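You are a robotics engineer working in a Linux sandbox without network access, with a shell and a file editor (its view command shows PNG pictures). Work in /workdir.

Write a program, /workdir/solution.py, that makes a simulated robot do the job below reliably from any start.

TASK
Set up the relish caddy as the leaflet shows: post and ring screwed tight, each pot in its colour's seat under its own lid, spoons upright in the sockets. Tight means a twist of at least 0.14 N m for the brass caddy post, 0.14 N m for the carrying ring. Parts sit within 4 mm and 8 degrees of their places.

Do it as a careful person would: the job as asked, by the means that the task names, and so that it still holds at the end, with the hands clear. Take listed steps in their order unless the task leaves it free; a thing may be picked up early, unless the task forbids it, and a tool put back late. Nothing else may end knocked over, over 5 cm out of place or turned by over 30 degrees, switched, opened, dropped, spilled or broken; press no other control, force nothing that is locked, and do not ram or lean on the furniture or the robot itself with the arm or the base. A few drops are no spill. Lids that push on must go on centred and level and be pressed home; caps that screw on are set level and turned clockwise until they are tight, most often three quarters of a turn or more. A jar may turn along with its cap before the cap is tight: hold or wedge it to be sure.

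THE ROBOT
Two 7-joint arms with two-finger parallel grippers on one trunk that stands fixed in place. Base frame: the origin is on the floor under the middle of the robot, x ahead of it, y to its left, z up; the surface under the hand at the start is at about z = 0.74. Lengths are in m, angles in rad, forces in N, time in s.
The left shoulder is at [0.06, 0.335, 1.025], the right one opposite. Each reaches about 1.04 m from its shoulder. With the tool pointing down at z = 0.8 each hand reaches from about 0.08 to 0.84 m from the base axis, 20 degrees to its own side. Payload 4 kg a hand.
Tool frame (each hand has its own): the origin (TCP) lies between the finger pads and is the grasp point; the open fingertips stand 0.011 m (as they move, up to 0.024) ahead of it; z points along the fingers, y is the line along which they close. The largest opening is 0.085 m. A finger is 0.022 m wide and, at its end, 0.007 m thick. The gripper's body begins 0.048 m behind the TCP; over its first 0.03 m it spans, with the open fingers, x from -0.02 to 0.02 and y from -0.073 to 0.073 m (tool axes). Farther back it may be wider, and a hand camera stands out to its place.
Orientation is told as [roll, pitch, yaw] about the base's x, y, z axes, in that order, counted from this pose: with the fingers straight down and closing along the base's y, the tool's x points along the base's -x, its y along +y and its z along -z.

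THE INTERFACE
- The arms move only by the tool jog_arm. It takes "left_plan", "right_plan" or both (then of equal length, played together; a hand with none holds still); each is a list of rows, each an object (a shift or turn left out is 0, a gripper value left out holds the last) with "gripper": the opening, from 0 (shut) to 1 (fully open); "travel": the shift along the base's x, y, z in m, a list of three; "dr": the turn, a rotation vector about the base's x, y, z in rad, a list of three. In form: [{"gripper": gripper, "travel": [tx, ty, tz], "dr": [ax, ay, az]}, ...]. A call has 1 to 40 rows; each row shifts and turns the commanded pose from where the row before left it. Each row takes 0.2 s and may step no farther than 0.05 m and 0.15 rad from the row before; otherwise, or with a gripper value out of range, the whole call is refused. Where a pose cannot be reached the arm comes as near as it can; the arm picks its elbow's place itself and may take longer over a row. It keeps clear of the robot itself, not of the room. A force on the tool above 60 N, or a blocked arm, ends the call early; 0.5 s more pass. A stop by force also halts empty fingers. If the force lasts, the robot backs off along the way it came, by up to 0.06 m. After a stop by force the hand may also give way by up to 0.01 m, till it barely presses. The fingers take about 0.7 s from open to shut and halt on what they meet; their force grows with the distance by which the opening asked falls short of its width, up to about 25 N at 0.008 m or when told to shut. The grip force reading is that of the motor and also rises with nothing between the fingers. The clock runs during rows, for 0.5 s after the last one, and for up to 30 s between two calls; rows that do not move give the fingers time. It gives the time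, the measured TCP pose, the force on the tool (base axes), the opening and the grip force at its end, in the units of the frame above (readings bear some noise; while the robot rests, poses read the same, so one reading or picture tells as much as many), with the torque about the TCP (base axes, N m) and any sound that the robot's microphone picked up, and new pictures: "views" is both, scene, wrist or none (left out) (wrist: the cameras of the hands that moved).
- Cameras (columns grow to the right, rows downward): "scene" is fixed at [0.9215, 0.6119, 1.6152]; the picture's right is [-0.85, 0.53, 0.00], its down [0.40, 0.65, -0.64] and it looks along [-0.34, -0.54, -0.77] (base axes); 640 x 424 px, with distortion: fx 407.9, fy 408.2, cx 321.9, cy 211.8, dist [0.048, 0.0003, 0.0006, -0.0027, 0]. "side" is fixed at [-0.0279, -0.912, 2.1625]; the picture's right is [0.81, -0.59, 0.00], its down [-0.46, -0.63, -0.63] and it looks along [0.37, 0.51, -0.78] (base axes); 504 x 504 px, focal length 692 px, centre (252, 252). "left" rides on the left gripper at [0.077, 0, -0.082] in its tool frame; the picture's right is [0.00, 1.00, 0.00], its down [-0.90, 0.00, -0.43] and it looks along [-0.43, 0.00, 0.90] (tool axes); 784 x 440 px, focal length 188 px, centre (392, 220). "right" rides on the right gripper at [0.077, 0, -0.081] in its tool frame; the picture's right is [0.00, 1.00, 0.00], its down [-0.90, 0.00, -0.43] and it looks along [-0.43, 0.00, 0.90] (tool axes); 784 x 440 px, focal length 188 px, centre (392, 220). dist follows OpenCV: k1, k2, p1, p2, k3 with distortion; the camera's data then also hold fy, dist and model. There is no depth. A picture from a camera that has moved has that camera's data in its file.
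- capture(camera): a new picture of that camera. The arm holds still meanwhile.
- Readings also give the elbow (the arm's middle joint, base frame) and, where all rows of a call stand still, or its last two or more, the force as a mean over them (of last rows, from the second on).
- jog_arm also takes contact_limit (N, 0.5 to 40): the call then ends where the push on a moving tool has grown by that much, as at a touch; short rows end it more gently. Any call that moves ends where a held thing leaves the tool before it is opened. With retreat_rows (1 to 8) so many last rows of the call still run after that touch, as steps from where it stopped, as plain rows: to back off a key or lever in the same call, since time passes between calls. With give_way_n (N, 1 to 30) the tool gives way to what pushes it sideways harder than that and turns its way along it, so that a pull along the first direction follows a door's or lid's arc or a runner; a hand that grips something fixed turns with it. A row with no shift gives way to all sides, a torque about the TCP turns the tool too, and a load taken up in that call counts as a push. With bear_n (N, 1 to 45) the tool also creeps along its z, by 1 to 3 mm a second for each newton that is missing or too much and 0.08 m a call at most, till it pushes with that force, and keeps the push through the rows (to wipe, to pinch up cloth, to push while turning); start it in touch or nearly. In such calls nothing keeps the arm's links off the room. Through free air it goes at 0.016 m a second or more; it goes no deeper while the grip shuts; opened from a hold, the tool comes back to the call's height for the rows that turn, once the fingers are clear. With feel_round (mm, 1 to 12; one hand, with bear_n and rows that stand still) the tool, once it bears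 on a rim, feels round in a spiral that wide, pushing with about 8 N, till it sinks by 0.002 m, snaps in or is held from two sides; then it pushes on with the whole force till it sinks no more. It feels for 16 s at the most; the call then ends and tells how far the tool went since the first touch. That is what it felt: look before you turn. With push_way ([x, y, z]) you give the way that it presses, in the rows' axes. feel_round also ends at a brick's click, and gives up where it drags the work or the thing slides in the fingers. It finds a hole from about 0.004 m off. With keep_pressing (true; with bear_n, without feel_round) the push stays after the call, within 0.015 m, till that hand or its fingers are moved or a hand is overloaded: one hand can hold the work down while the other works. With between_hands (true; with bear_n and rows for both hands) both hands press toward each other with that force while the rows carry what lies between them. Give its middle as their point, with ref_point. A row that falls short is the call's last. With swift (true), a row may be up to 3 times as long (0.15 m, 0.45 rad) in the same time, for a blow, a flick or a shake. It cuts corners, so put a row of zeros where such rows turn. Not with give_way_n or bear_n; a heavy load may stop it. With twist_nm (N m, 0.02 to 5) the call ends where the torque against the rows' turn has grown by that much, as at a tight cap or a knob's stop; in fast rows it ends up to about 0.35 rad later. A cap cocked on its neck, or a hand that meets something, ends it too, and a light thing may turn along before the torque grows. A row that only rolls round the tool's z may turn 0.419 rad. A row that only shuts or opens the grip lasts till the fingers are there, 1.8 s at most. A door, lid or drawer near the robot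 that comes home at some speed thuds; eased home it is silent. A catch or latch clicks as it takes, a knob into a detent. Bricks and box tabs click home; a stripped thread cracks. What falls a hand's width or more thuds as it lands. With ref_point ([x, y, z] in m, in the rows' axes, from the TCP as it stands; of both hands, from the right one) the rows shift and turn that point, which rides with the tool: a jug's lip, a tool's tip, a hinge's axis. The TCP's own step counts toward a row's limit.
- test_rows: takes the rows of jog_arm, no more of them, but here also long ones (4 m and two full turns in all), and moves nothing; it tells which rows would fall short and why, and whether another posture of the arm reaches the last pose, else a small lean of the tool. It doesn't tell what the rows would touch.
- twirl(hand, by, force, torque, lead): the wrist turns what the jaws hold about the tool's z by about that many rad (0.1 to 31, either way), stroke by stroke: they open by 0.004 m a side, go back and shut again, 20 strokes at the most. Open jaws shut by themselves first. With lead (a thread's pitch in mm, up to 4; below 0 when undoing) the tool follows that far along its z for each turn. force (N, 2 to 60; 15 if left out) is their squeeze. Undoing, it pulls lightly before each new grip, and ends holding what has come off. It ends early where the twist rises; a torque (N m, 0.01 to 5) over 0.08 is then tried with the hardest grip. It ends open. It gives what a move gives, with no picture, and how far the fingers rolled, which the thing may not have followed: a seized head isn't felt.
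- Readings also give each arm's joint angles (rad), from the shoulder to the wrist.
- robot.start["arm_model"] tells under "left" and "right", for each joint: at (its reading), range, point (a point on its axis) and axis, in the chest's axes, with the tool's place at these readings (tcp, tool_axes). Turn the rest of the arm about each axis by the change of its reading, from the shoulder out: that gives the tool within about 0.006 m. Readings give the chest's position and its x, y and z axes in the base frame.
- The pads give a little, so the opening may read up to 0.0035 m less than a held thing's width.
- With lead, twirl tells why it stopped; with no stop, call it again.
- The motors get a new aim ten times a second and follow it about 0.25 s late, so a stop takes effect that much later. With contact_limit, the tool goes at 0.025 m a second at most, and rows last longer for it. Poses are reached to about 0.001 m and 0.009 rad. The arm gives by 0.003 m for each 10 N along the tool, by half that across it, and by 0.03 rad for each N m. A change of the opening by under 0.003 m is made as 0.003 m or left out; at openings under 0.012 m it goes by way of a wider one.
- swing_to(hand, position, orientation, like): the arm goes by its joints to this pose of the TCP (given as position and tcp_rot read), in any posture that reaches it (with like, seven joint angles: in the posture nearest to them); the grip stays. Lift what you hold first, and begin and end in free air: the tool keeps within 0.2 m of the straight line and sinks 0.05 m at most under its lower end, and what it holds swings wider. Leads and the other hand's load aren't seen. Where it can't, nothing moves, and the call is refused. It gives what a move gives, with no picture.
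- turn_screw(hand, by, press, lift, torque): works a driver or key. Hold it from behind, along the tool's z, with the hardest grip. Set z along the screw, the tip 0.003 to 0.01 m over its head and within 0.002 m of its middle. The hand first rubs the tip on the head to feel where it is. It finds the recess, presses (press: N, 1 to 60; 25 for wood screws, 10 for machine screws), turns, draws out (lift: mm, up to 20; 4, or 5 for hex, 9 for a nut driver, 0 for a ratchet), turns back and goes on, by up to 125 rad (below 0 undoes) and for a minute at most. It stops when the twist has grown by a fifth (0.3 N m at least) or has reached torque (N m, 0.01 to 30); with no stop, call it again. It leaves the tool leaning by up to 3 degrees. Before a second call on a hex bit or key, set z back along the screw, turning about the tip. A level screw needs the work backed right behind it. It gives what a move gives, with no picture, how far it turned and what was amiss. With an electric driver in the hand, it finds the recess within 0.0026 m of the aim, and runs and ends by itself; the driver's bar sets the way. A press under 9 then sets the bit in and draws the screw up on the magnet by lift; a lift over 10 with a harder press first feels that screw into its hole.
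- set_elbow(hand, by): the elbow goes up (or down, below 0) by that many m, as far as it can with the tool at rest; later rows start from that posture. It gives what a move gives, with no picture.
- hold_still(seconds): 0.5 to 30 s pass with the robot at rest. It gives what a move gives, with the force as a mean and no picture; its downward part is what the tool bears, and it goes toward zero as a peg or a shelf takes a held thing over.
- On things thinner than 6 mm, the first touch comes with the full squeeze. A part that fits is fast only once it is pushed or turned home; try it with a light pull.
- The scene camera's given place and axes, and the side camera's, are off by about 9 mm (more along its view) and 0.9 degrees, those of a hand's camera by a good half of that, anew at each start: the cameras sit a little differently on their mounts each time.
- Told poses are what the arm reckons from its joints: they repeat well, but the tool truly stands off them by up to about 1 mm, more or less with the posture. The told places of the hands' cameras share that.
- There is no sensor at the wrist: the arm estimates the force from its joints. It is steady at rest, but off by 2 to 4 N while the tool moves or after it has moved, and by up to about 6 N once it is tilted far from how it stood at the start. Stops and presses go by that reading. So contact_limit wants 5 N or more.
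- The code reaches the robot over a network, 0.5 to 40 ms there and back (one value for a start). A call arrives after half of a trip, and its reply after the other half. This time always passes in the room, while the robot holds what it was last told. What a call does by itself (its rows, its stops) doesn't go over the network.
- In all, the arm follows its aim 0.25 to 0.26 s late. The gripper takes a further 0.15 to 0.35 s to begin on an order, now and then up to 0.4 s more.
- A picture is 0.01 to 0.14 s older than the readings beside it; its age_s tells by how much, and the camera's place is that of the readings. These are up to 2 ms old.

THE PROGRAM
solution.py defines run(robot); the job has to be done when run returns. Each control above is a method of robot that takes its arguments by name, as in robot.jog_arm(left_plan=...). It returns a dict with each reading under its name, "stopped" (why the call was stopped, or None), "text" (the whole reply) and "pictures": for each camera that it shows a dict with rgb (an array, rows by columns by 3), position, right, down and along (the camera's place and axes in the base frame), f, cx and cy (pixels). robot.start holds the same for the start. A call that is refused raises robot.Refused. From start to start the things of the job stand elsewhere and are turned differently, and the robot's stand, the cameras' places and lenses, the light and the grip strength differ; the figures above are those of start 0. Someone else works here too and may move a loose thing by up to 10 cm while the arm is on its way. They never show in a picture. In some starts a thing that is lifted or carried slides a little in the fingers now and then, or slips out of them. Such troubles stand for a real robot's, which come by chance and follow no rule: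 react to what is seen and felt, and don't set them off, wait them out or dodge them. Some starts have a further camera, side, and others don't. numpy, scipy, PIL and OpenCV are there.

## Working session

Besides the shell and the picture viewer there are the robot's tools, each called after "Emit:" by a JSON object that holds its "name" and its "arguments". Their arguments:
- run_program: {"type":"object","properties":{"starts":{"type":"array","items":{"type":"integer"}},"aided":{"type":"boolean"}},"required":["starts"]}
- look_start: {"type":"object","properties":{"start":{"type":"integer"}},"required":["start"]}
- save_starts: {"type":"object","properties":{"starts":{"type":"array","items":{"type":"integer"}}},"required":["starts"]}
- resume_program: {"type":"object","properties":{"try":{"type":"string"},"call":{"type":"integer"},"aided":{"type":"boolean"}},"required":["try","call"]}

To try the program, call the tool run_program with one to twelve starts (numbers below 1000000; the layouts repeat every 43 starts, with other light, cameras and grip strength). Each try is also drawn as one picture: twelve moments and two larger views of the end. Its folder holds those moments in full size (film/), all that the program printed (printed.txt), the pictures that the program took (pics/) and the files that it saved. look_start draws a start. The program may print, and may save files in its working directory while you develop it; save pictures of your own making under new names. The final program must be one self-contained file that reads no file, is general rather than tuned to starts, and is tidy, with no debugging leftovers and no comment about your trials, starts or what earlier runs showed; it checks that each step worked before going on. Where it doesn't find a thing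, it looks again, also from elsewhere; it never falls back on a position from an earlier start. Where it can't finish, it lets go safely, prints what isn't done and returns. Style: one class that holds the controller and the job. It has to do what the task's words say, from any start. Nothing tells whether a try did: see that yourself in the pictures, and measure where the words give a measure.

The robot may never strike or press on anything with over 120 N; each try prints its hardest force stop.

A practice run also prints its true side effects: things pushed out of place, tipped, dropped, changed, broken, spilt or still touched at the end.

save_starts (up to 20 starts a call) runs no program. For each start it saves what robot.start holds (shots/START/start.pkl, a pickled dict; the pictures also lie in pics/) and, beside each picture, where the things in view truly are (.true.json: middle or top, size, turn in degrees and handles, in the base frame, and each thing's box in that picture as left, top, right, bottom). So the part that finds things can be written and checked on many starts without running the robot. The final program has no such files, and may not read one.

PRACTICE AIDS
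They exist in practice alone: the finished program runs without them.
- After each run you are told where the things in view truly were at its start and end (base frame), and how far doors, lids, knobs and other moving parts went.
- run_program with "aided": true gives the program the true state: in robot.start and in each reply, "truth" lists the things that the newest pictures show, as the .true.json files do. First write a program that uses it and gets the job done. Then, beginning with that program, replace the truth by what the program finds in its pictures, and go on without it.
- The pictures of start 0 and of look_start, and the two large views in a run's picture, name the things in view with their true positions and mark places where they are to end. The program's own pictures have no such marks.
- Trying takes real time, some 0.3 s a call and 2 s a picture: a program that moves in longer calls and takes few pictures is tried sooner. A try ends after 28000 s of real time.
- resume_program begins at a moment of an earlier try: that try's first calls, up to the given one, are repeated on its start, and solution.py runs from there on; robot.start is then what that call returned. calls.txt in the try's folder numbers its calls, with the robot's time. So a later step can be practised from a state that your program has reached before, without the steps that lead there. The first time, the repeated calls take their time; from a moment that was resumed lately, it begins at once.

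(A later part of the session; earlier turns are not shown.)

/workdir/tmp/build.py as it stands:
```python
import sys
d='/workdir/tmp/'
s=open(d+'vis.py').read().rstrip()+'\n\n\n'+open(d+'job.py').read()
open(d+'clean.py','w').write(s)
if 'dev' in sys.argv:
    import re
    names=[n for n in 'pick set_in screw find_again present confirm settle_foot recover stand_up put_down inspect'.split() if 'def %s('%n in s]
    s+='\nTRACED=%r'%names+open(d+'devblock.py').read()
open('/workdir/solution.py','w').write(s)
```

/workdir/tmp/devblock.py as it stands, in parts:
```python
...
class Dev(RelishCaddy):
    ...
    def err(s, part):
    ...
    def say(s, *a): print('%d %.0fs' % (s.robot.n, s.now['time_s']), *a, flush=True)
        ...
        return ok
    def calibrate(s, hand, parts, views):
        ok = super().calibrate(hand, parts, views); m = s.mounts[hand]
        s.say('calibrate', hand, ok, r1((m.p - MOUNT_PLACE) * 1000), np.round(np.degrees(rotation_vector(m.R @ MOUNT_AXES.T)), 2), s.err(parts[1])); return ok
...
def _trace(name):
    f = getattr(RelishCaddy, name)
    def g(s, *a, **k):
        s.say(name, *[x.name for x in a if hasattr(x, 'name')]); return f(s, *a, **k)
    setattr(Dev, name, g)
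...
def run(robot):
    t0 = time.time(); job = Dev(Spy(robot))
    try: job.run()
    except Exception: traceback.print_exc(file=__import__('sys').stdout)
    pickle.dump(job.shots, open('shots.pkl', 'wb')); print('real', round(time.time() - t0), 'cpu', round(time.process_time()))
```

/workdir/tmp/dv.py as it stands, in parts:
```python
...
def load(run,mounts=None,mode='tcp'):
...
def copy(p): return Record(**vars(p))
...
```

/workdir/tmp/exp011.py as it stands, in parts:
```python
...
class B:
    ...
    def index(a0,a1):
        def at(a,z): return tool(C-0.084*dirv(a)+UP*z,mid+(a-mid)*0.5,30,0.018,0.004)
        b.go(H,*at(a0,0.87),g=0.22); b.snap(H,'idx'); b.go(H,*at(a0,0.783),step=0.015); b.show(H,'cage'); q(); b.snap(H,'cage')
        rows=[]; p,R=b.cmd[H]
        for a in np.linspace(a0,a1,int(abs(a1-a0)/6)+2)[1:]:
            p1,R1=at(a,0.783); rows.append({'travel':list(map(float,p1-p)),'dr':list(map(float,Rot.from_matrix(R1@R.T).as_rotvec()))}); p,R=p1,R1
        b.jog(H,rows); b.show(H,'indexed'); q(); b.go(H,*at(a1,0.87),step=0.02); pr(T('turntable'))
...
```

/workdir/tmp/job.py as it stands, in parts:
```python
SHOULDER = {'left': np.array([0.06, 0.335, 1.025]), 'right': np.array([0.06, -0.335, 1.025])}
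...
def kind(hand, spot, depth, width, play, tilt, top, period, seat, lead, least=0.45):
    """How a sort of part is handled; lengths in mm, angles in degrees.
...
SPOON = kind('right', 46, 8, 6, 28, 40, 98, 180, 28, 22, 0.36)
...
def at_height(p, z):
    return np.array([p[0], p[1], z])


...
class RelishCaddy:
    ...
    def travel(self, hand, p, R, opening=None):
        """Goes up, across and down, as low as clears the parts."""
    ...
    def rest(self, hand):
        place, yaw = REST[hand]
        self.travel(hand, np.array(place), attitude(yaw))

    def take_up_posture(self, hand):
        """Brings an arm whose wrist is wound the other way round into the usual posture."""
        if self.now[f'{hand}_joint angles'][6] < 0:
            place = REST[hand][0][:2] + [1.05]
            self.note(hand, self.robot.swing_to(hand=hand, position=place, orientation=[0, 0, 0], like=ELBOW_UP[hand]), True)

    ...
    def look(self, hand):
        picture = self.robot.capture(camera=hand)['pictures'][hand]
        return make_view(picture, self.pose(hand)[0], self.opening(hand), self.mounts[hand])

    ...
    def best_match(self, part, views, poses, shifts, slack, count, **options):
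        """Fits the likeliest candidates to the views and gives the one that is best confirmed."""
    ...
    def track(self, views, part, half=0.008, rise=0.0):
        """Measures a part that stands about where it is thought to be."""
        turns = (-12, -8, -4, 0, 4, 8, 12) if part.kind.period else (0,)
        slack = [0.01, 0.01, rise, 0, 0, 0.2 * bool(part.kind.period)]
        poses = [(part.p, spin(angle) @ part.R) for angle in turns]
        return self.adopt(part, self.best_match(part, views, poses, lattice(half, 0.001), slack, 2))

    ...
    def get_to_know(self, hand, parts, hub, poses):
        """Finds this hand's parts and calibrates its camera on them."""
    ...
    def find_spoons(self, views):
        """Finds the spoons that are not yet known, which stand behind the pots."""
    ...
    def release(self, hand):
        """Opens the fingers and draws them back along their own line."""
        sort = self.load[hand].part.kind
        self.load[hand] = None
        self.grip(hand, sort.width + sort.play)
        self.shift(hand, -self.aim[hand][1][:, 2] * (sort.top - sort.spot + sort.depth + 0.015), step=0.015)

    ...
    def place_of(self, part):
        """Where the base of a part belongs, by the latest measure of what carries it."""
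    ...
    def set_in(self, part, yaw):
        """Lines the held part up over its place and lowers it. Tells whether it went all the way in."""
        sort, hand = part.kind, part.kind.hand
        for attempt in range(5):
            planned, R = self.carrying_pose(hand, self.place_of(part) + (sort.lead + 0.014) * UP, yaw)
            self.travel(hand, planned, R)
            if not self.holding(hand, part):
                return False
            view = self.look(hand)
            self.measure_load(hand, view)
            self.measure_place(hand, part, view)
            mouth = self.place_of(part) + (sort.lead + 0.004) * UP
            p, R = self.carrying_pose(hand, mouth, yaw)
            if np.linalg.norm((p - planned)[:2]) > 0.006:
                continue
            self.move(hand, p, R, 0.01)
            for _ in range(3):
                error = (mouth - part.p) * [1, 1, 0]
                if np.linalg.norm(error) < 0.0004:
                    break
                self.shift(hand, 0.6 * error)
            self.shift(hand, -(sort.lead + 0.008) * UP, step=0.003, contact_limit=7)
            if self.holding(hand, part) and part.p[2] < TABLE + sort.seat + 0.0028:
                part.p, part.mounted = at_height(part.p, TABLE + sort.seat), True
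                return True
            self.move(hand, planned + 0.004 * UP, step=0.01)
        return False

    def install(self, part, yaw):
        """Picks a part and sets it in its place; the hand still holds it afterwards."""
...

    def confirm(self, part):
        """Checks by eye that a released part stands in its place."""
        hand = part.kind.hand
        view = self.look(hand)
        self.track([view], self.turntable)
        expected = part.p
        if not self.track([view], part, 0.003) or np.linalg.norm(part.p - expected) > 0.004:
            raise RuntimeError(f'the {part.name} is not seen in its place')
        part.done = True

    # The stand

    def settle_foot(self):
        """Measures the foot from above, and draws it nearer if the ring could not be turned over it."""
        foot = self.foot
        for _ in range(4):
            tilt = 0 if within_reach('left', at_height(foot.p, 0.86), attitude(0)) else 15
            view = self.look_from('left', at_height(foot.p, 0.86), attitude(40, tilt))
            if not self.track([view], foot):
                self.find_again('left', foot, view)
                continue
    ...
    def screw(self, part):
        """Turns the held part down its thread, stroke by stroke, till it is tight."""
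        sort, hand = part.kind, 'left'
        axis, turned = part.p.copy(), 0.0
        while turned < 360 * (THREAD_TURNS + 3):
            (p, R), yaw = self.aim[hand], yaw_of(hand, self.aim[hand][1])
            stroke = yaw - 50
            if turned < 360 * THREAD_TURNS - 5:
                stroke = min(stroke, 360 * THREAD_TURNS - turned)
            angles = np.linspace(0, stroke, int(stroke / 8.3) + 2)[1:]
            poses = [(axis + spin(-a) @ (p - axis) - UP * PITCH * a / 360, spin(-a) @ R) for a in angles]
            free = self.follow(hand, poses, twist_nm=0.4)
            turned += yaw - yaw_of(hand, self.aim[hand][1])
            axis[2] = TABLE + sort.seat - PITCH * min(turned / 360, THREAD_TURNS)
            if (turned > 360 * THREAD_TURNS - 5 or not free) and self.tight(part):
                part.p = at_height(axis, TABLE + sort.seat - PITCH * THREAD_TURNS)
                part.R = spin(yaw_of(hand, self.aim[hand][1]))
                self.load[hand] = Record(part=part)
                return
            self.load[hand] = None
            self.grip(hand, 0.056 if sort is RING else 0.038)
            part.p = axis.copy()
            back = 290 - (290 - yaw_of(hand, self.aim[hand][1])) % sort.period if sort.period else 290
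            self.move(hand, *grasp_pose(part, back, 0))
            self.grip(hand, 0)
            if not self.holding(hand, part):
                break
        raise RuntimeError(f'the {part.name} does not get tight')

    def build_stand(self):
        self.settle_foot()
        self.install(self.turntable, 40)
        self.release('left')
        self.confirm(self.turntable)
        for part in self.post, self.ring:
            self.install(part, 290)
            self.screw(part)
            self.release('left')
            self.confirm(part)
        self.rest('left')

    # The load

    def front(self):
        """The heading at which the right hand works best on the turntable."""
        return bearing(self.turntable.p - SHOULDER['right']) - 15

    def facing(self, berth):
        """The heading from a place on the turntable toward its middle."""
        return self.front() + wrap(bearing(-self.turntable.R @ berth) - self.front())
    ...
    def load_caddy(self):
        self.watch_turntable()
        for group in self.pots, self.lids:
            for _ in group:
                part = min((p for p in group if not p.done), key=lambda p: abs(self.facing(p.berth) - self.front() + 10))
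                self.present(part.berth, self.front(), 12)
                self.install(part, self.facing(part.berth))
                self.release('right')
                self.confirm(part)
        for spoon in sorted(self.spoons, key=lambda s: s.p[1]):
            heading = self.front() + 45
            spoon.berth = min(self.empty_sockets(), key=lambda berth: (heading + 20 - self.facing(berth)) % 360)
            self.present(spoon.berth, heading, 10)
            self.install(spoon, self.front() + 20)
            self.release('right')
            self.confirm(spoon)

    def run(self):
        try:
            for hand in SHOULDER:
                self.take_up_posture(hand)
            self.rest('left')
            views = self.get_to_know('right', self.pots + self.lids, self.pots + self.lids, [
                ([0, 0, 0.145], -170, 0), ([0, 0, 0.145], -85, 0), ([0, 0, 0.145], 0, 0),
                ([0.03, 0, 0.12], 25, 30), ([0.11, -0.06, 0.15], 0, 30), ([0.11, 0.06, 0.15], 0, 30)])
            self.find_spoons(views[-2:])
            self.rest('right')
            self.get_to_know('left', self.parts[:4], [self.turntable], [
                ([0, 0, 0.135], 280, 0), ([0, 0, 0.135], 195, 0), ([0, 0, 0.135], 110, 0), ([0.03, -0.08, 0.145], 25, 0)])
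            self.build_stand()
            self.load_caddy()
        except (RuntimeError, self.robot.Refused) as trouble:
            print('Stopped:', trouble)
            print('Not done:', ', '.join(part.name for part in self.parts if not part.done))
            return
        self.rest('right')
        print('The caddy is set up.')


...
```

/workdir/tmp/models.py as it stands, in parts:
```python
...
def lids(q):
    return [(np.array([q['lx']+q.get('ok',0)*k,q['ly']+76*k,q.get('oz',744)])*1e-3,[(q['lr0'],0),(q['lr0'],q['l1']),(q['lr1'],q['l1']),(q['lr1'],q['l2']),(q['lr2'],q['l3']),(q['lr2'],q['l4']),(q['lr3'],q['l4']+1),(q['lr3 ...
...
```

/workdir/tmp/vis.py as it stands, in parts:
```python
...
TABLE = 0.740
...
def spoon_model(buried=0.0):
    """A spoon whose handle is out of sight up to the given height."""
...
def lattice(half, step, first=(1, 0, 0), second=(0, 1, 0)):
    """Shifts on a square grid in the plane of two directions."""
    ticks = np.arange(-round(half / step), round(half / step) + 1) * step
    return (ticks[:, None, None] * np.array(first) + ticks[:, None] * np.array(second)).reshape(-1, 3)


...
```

```bash
cd /workdir; cat runs/013_start0/printed.txt | cut -c1-200 | head -190
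```

```text
5 8s      seek yellow pot ok 0.73/0.98/1.00 err[-1.7 -2.8 0.5]
5 8s      seek blue pot ok 0.69/0.95/1.00 err[-1.0 -3.5 0.5]
5 8s      seek red pot ok 0.71/0.99/1.00 err[-1.3 -3.3 0.5]
5 8s      seek green pot ok 0.69/0.96/1.00 err[-0.7 -3.3 0.5]
5 8s      seek yellow lid ok 0.74/0.97/1.00 err[-1.2 -4.0 0.0]
5 8s      seek blue lid ok 0.79/0.99/1.00 err[-1.3 -3.7 0.0]
5 8s      seek red lid ok 0.75/0.90/1.00 err[-1.3 -4.0 0.0]
5 8s      seek green lid ok 0.75/0.92/1.00 err[-1.2 -2.8 0.0]
17 29s calibrate right True [-0.4 0.1 -5.2] [-0.67 -0.03 -0.09]  err[-0.2 0.6 0.5]
17 29s      seek spoon 1 ok 0.45/0.97/1.00 err[-0.8 0.8 0.0] dyaw 8.5
17 29s      seek spoon 2 ok 0.50/0.95/0.89 err[-0.6 0.5 -0.0] dyaw -24.0
17 29s      seek spoon 3 ok 0.45/0.97/0.96 err[-0.8 0.7 0.0] dyaw 6.8
17 29s      seek spoon 4 ok 0.45/0.97/0.97 err[-0.8 0.7 0.0] dyaw 6.5
22 46s      seek foot ok 0.66/0.97/1.00 err[1.0 0.2 0.5]
22 46s      seek turntable ok 0.72/1.00/1.00 err[2.5 0.3 0.5] dyaw -0.9
22 46s      seek post ok 0.59/0.99/1.00 err[1.1 -0.0 0.0]
22 46s      seek ring ok 0.60/0.93/1.00 err[1.7 0.7 1.0] dyaw -4.4
30 74s calibrate left True [2.7 -2.1 -1.5] [-0.23  0.02 -0.46]  err[-0.3 -0.5 0.5] dyaw -0.4
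30 74s settle_foot
32 78s      track foot ok 0.74/0.98/0.94 d0.9 err[0.2 0.1 0.5]
32 78s pick turntable
34 81s      track turntable ok 0.75/0.99/0.91 d0.5 err[-0.0 -0.1 0.5] dyaw -0.4
37 84s      track turntable ok 0.72/0.99/0.74 d0.3 err[0.2 0.2 0.5] dyaw -0.4
40 88s set_in turntable
42 93s      measure_load turntable ok 0.69/0.99/0.66 d0.4 err[-0.2 -0.3 0.6] dyaw 0.1
45 99s   lower free [0.0 -0.6 0.3] F [-2.3, -0.1, 5.1] o 0.0281
47 102s confirm turntable
48 102s      track turntable ok 0.73/0.99/0.88 d0.3 err[0.0 0.4 0.5] dyaw -0.0
48 102s      track turntable ok 0.73/0.99/0.88 d0.0 err[0.0 0.4 0.5] dyaw -0.0
48 102s pick post
50 105s      track post ok 0.62/0.99/1.00 d0.2 err[-0.3 0.2 0.0]
53 108s      track post ok 0.69/0.99/1.00 d0.4 err[0.1 0.4 0.0]
56 112s set_in post
58 120s      measure_load post ok 0.54/0.99/0.76 d0.3 err[0.8 0.1 -0.4]
58 120s      track turntable ok 0.74/0.86/0.80 d0.5 err[-0.4 0.1 0.5] dyaw 0.2
60 123s   lower free [0.7 0.5 0.2] F [-1.8, 0.1, 5.3] o 0.0257
60 123s screw post
   | 82 twirl fingers rolled: 0.017 | strokes: 2 | stopped: the twist at the wrist rose to the torque asked for
84 224s confirm post
85 224s      track turntable ok 0.72/0.95/0.91 d0.0 err[-0.4 0.1 0.5] dyaw -0.0
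85 224s      track post ok 0.62/0.99/1.00 d0.6 err[-0.2 -0.5 0.0]
85 224s pick ring
87 227s      track ring ok 0.75/0.99/1.00 d0.6 err[-0.0 0.6 1.0] dyaw 0.2
90 230s      track ring ok 0.80/0.99/1.00 d0.2 err[-0.1 0.4 1.0] dyaw -0.2
93 234s set_in ring
95 241s      measure_load ring NOT 0.36/0.98/0.30 d0.4 err[-0.3 -0.6 0.7] dyaw -0.7
95 241s      track turntable ok 0.75/0.89/0.86 d0.3 err[-0.7 -0.1 0.5] dyaw 0.2
95 241s      track post ok 0.52/0.99/1.00 d0.5 err[-0.1 -0.3 0.0]
97 244s   lower stop [0.2 -0.1 0.3] F [0.1, -2.5, 2.8] o 0.0055
97 244s screw ring
   | 118 jog_arm stopped in row 12 (left hand): the torque grew by the amount asked; the commanded pose is now the measured one
118 321s   SHORT left [0.1 -0.0 -0.1] [0.431, 0.967, -0.044, 0.679, 0.037, 1.501, 0.199] o 0.0055
   | 119 twirl fingers rolled: 0.803 | strokes: 1
   | 123 jog_arm stopped in row 17 (left hand): the torque grew by the amount asked; the commanded pose is now the measured one
123 342s   SHORT left [-0.1 0.3 -0.4] [0.428, 0.963, -0.052, 0.688, 0.044, 1.492, 0.162] o 0.0055
   | 124 twirl fingers rolled: 0.803 | strokes: 1
   | 128 jog_arm stopped in row 21 (left hand): the torque grew by the amount asked; the commanded pose is now the measured one
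128 361s   SHORT left [-0.1 -0.1 -0.1] [0.396, 0.969, -0.159, 0.688, 0.129, 1.491, 0.665] o 0.0055
   | 129 twirl fingers rolled: 0.035 | strokes: 2 | stopped: the twist at the wrist rose to the torque asked for
131 375s confirm ring
132 375s      track turntable ok 0.74/0.86/0.91 d0.6 err[-0.1 0.0 0.5] dyaw 0.0
132 375s      track ring ok 0.61/0.99/1.00 d1.0 err[-0.4 -0.2 0.0] dyaw -2.2
135 383s      track turntable ok 0.68/0.99/0.82 d0.3 err[-0.4 0.1 0.5] dyaw 0.0
135 383s present
143 394s      track turntable ok 0.66/0.99/0.84 d0.3 err[-0.7 0.1 0.5] dyaw 0.2
143 394s pick red pot
145 397s      track red pot NOT 0.16/0.86/1.00 d11.2 err[-29.1 8.4 0.5]
145 397s find_again red pot
145 397s      seek red pot ok 0.72/0.99/1.00 d30.3 err[0.1 0.4 0.5]
147 399s      track red pot ok 0.78/0.99/1.00 d0.5 err[-0.3 0.2 0.5]
150 403s      track red pot ok 0.69/0.81/0.99 d1.2 err[0.9 0.5 0.5]
153 408s set_in red pot
155 413s      measure_load red pot ok 0.76/0.74/0.77 d1.3 err[-0.4 0.3 0.1] tilt 0.5/true 0
155 413s      track turntable ok 0.66/0.72/0.50 d0.3 err[-0.4 0.0 0.5] dyaw 0.1
157 416s   lower stop [0.4 0.2 -0.4] F [-1.5, -0.7, 1.5] o 0.0497
159 419s confirm red pot
160 419s      track turntable ok 0.58/0.72/0.63 d0.6 err[-0.0 0.5 -0.5] dyaw 0.1
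160 419s      track red pot ok 0.73/0.95/0.79 d1.5 err[0.9 0.0 0.5] tilt 0.5/true 0
160 419s present
168 433s      track turntable ok 0.66/0.99/0.73 d1.1 err[-0.9 -0.1 0.5] dyaw -0.5
168 433s pick blue pot
170 436s      track blue pot ok 0.72/0.99/1.00 d0.4 err[-0.6 0.7 0.5]
173 439s      track blue pot ok 0.65/0.70/1.00 d1.6 err[1.0 0.6 0.5]
176 443s set_in blue pot
178 447s      measure_load blue pot ok 0.78/0.80/0.79 d1.5 err[-0.2 0.1 0.5]
178 447s      track turntable ok 0.64/0.72/0.48 d0.3 err[-1.0 0.2 0.5] dyaw -0.5
183 452s   lower stop [-0.2 0.6 -0.1] F [-1.0, -1.7, 1.9] o 0.0499
185 455s confirm blue pot
186 455s      track turntable ok 0.56/0.72/0.57 d0.3 err[-1.1 0.4 -0.5] dyaw -0.3
186 455s      track blue pot ok 0.70/0.99/0.79 d0.5 err[-0.4 0.1 0.5]
186 455s present
194 469s      track turntable ok 0.68/0.99/0.73 d0.6 err[-0.8 -0.1 -0.5] dyaw -0.1
194 469s pick yellow pot
196 473s      track yellow pot ok 0.77/0.99/1.00 d0.1 err[-0.1 0.3 0.5]
199 476s      track yellow pot ok 0.74/0.70/0.99 d0.7 err[0.4 0.7 0.5]
202 480s set_in yellow pot
204 485s      measure_load yellow pot ok 0.82/0.74/0.79 d0.8 err[-0.9 0.5 0.4]
204 485s      track turntable ok 0.63/0.69/0.48 d0.1 err[-0.8 -0.1 -0.5] dyaw -0.1
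207 489s   lower stop [-0.3 0.3 0.4] F [-0.4, -1.1, 2.3] o 0.0499
209 492s confirm yellow pot
210 492s      track turntable ok 0.56/0.72/0.54 d0.2 err[-0.9 0.1 0.5] dyaw 0.0
210 492s      track yellow pot ok 0.85/0.99/0.79 d0.4 err[-0.4 -0.3 0.5]
210 492s present
218 506s      track turntable ok 0.67/0.99/0.58 d0.4 err[-0.5 0.1 0.5] dyaw 0.6
218 506s pick green pot
220 508s      track green pot ok 0.77/0.92/1.00 d0.3 err[-0.5 0.4 0.5]
223 512s      track green pot ok 0.67/0.50/1.00 d1.6 err[1.1 0.8 0.5]
226 515s set_in green pot
228 519s      measure_load green pot ok 0.82/0.61/0.79 d1.6 err[-0.2 0.1 0.0]
228 519s      track turntable ok 0.60/0.69/0.46 d0.1 err[-0.6 0.3 0.5] dyaw 0.5
232 524s   lower stop [0.5 0.9 0.2] F [-0.5, -0.5, 2.8] o 0.0499
234 526s confirm green pot
235 526s      track turntable ok 0.54/0.72/0.49 d0.1 err[-0.6 0.2 0.5] dyaw 0.1
235 526s      track green pot ok 0.74/0.72/0.79 d0.7 err[-0.4 0.1 0.5]
235 526s present
235 526s pick green lid
237 530s      track green lid ok 0.67/0.83/1.00 d0.2 err[-0.3 0.5 0.0]
240 532s      track green lid ok 0.60/0.70/0.84 d2.2 err[1.9 0.4 0.0]
243 536s set_in green lid
245 540s      measure_load green lid ok 0.56/0.88/0.71 d1.4 err[0.4 0.7 -1.3] tilt 0.4/true 1
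245 540s      track turntable ok 0.61/0.82/0.49 d0.2 err[-0.7 0.3 0.5] dyaw 0.5
245 540s      track green pot ok 0.69/0.95/0.55 d0.3 err[-0.5 0.2 0.5]
248 544s   lower free [0.2 0.3 -1.0] F [-1.1, -1.7, 5.1] o 0.018
250 546s confirm green lid
251 546s      track turntable ok 0.58/0.74/0.51 d0.0 err[-0.7 0.3 0.5] dyaw 0.5
251 546s      track green lid ok 0.48/0.75/1.00 d0.3 err[1.0 0.2 0.5]
251 546s present
259 560s      track turntable ok 0.61/0.99/0.52 d0.3 err[-0.7 0.0 0.5] dyaw -0.1
259 560s pick red lid
261 563s      track red lid ok 0.71/0.99/1.00 d0.1 err[-0.6 0.5 0.0]
264 565s      track red lid ok 0.67/0.83/0.84 d0.6 err[-0.0 0.5 0.0]
267 569s set_in red lid
269 572s      measure_load red lid ok 0.65/0.99/0.69 d0.4 err[-0.6 0.0 -0.2] tilt 0.5/true 1
269 572s      track turntable ok 0.48/0.79/0.47 d1.6 err[0.9 0.1 0.5] dyaw -1.5
269 572s      track red pot ok 0.71/0.99/0.57 d1.2 err[1.1 -0.1 0.5] tilt 0.5/true 0
271 575s   lower free [0.4 0.4 -0.3] F [-2.2, -2.0, 4.6] o 0.018
273 578s confirm red lid
274 578s      track turntable ok 0.59/0.75/0.51 d1.4 err[-0.6 0.1 0.5] dyaw -0.2
274 578s      track red lid NOT 0.44/0.92/1.00 d3.2 err[-1.3 -1.1 0.5]
Stopped: the red lid is not seen in its place
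Not done: yellow lid, blue lid, red lid, spoon 1, spoon 2, spoon 3, spoon 4
real 849 cpu 34
```

View /workdir/runs/013_start0/film.png

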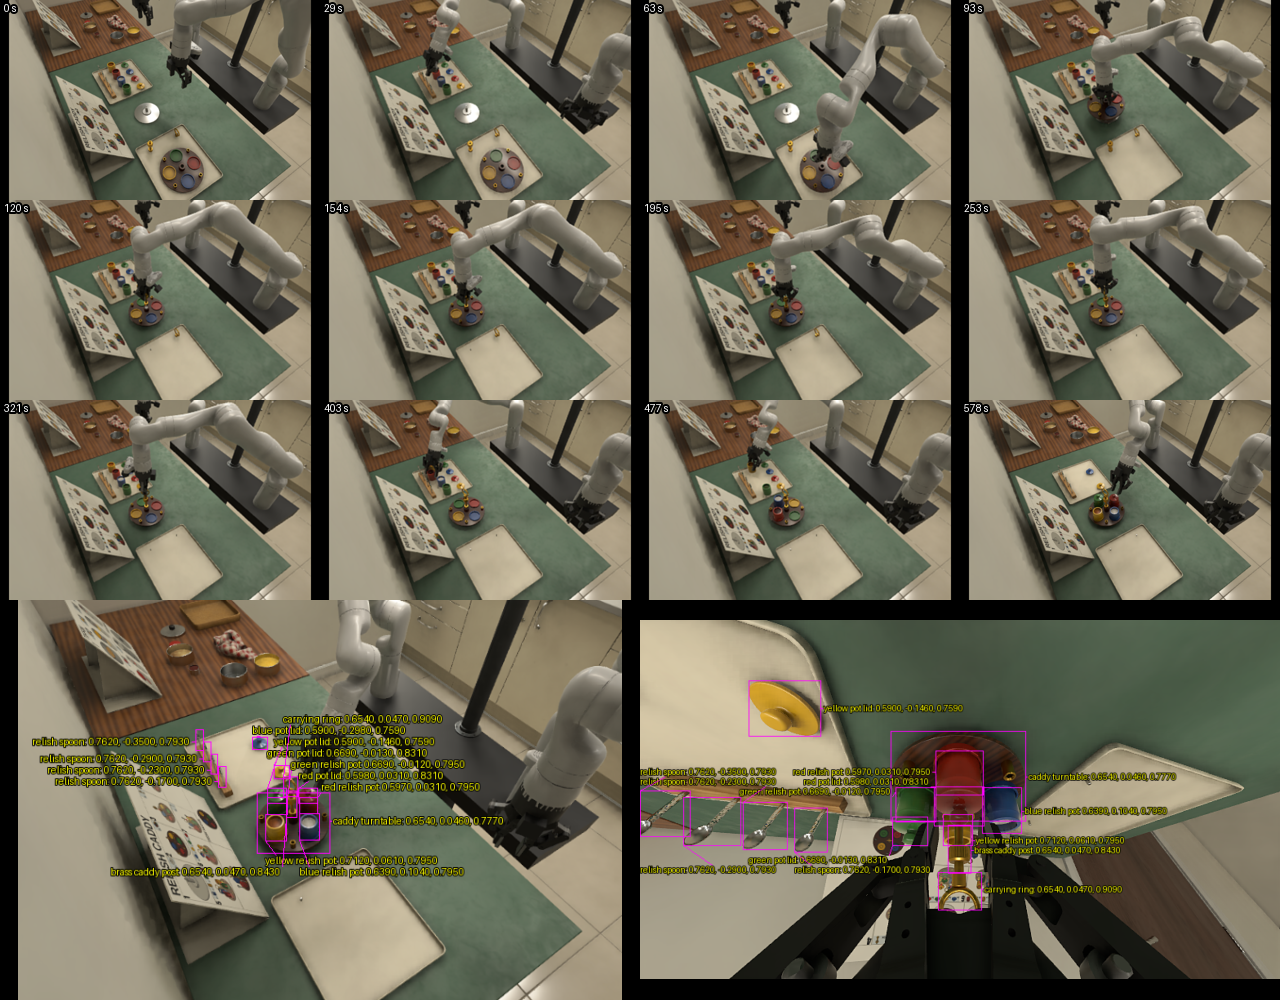

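```bash
cd /workdir
python3 - <<'E'
import re
p='/workdir/tmp/job.py'; s=open(p).read()
old=s[s.index("    def confirm(self, part):"):s.index("    # The stand")]
new='''    def confirm(self, part):
        """Checks by eye, if need be from several places, that a released part stands in its place."""
        hand = part.kind.hand
        for step in ([0, 0, 0], [0, 0.03, 0.01], [0, -0.06, 0.01]):
            if any(step):
                self.travel(hand, self.aim[hand][0] + step, self.aim[hand][1])
            view = self.look(hand)
            self.track([view], self.turntable)
            slack = [0.003, 0.003, 0, 0.03 * (part.kind is SPOON), 0.03 * (part.kind is SPOON), 0.2 * bool(part.kind.period)]
            match = self.best_match(part, [view], [(part.p, part.R)], lattice(0.003, 0.001), slack, 1)
            self.report(part, match)
            if match.score.merit > 0.75 * part.kind.least and np.linalg.norm(match.p - part.p) < 0.005:
                part.done = True
                return
        raise RuntimeError(f'the {part.name} is not seen in its place')

    def report(self, part, match):
        pass

'''
s=s.replace(old,new)
s=s.replace('''                part.p, part.mounted = at_height(part.p, TABLE + sort.seat), True
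''','''                part.p, part.mounted = self.place_of(part), True
''')
s=s.replace("        axis, turned = part.p.copy(), 0.0\n","        (p, R), turned = self.aim[hand], 0.0\n        axis = p + R @ self.load[hand].p\n")
s=s.replace('''            for _ in group:
                part = min(''','''            while not all(part.done for part in group):
                part = min(''')
s=s.replace("        for spoon in sorted(self.spoons, key=lambda s: s.p[1]):\n","        for spoon in sorted((s for s in self.spoons if not s.done), key=lambda s: s.p[1]):\n")
open(p,'w').write(s)

p='/workdir/tmp/devblock.py'; s=open(p).read()
s=s.replace("    def calibrate(s,","""    def report(s, part, match):
        sc = match.score
        if not hasattr(sc, 'edges'): return s.say('     NOTHING', part.name)
        s.say('     seen', part.name, '%.2f/%.2f/%.2f' % (sc.edges, sc.tint, sc.share), 'd%.1f' % (1000 * np.linalg.norm(match.p - part.p)), s.err(Record(name=part.name, kind=part.kind, p=match.p, R=match.R)))
    states = {}
    def confirm(s, part):
        super().confirm(part)
        s.states[s.robot.n] = pickle.dumps(([{k: v for k, v in vars(p).items() if k not in ('shape', 'kind')} for p in s.parts], {h: vars(m) for h, m in s.mounts.items()}, s.aim))
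    def calibrate(s,""")
s=s.replace("    try: job.run()\n","""    try:
        if STATE:
            parts, mounts, job.aim = pickle.loads(__import__('base64').b64decode(STATE[1])); job.robot.n = STATE[0]
            for p, d in zip(job.parts, parts):
                vars(p).update(d)
                if p.kind is SPOON and p.done: p.shape = spoon_model()
            job.mounts = {h: Record(**m) for h, m in mounts.items()}
            job.prepare = lambda: None
        job.run()
""")
s=s.replace("pickle.dump(job.shots, open('shots.pkl', 'wb'));","pickle.dump(job.shots, open('shots.pkl', 'wb')); pickle.dump(job.states, open('states.pkl', 'wb'));")
s=s.replace("    f = getattr(RelishCaddy, name)\n","    f = getattr(Dev, name)\n")
open(p,'w').write(s)

p='/workdir/tmp/build.py'; s=open(p).read()
s=s.replace("    s+='\\nTRACED=%r'%names+","""    state=None
    if len(sys.argv)>2:
        import pickle,base64
        st=pickle.load(open('/workdir/runs/%s/states.pkl'%sys.argv[2],'rb')); n=max(k for k in st if k<=int(sys.argv[3])); print('resume at call',n)
        state=(n,base64.b64encode(st[n]).decode())
    s+='\\nSTATE=%r'%(state,)+'\\nTRACED=%r'%names+""")
open(p,'w').write(s)

p='/workdir/tmp/job.py'; s=open(p).read()
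old=s[s.index("    def run(self):"):s.index("            self.build_stand()\n")]
new='''    def prepare(self):
        """Finds all the parts and calibrates both hand cameras."""
        for hand in SHOULDER:
            self.take_up_posture(hand)
        self.rest('left')
        views = self.get_to_know('right', self.pots + self.lids, self.pots + self.lids, [
            ([0, 0, 0.145], -170, 0), ([0, 0, 0.145], -85, 0), ([0, 0, 0.145], 0, 0),
            ([0.03, 0, 0.12], 25, 30), ([0.11, -0.06, 0.15], 0, 30), ([0.11, 0.06, 0.15], 0, 30)])
        self.find_spoons(views[-2:])
        self.rest('right')
        self.get_to_know('left', self.parts[:4], [self.turntable], [
            ([0, 0, 0.135], 280, 0), ([0, 0, 0.135], 195, 0), ([0, 0, 0.135], 110, 0), ([0.03, -0.08, 0.145], 25, 0)])

    def run(self):
        try:
            self.prepare()
'''
s=s.replace(old,new)
old=s[s.index("    def build_stand(self):"):s.index("    # The load")]
new='''    def build_stand(self):
        if not self.turntable.done:
            self.settle_foot()
            self.install(self.turntable, 40)
            self.release('left')
            self.confirm(self.turntable)
        for part in self.post, self.ring:
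            if not part.done:
                self.install(part, 290)
                self.screw(part)
                self.release('left')
                self.confirm(part)
        self.rest('left')

'''
s=s.replace(old,new)
open(p,'w').write(s)
E
python3 tmp/build.py dev && python3 -c "import solution"
```

```text
(no output)
```

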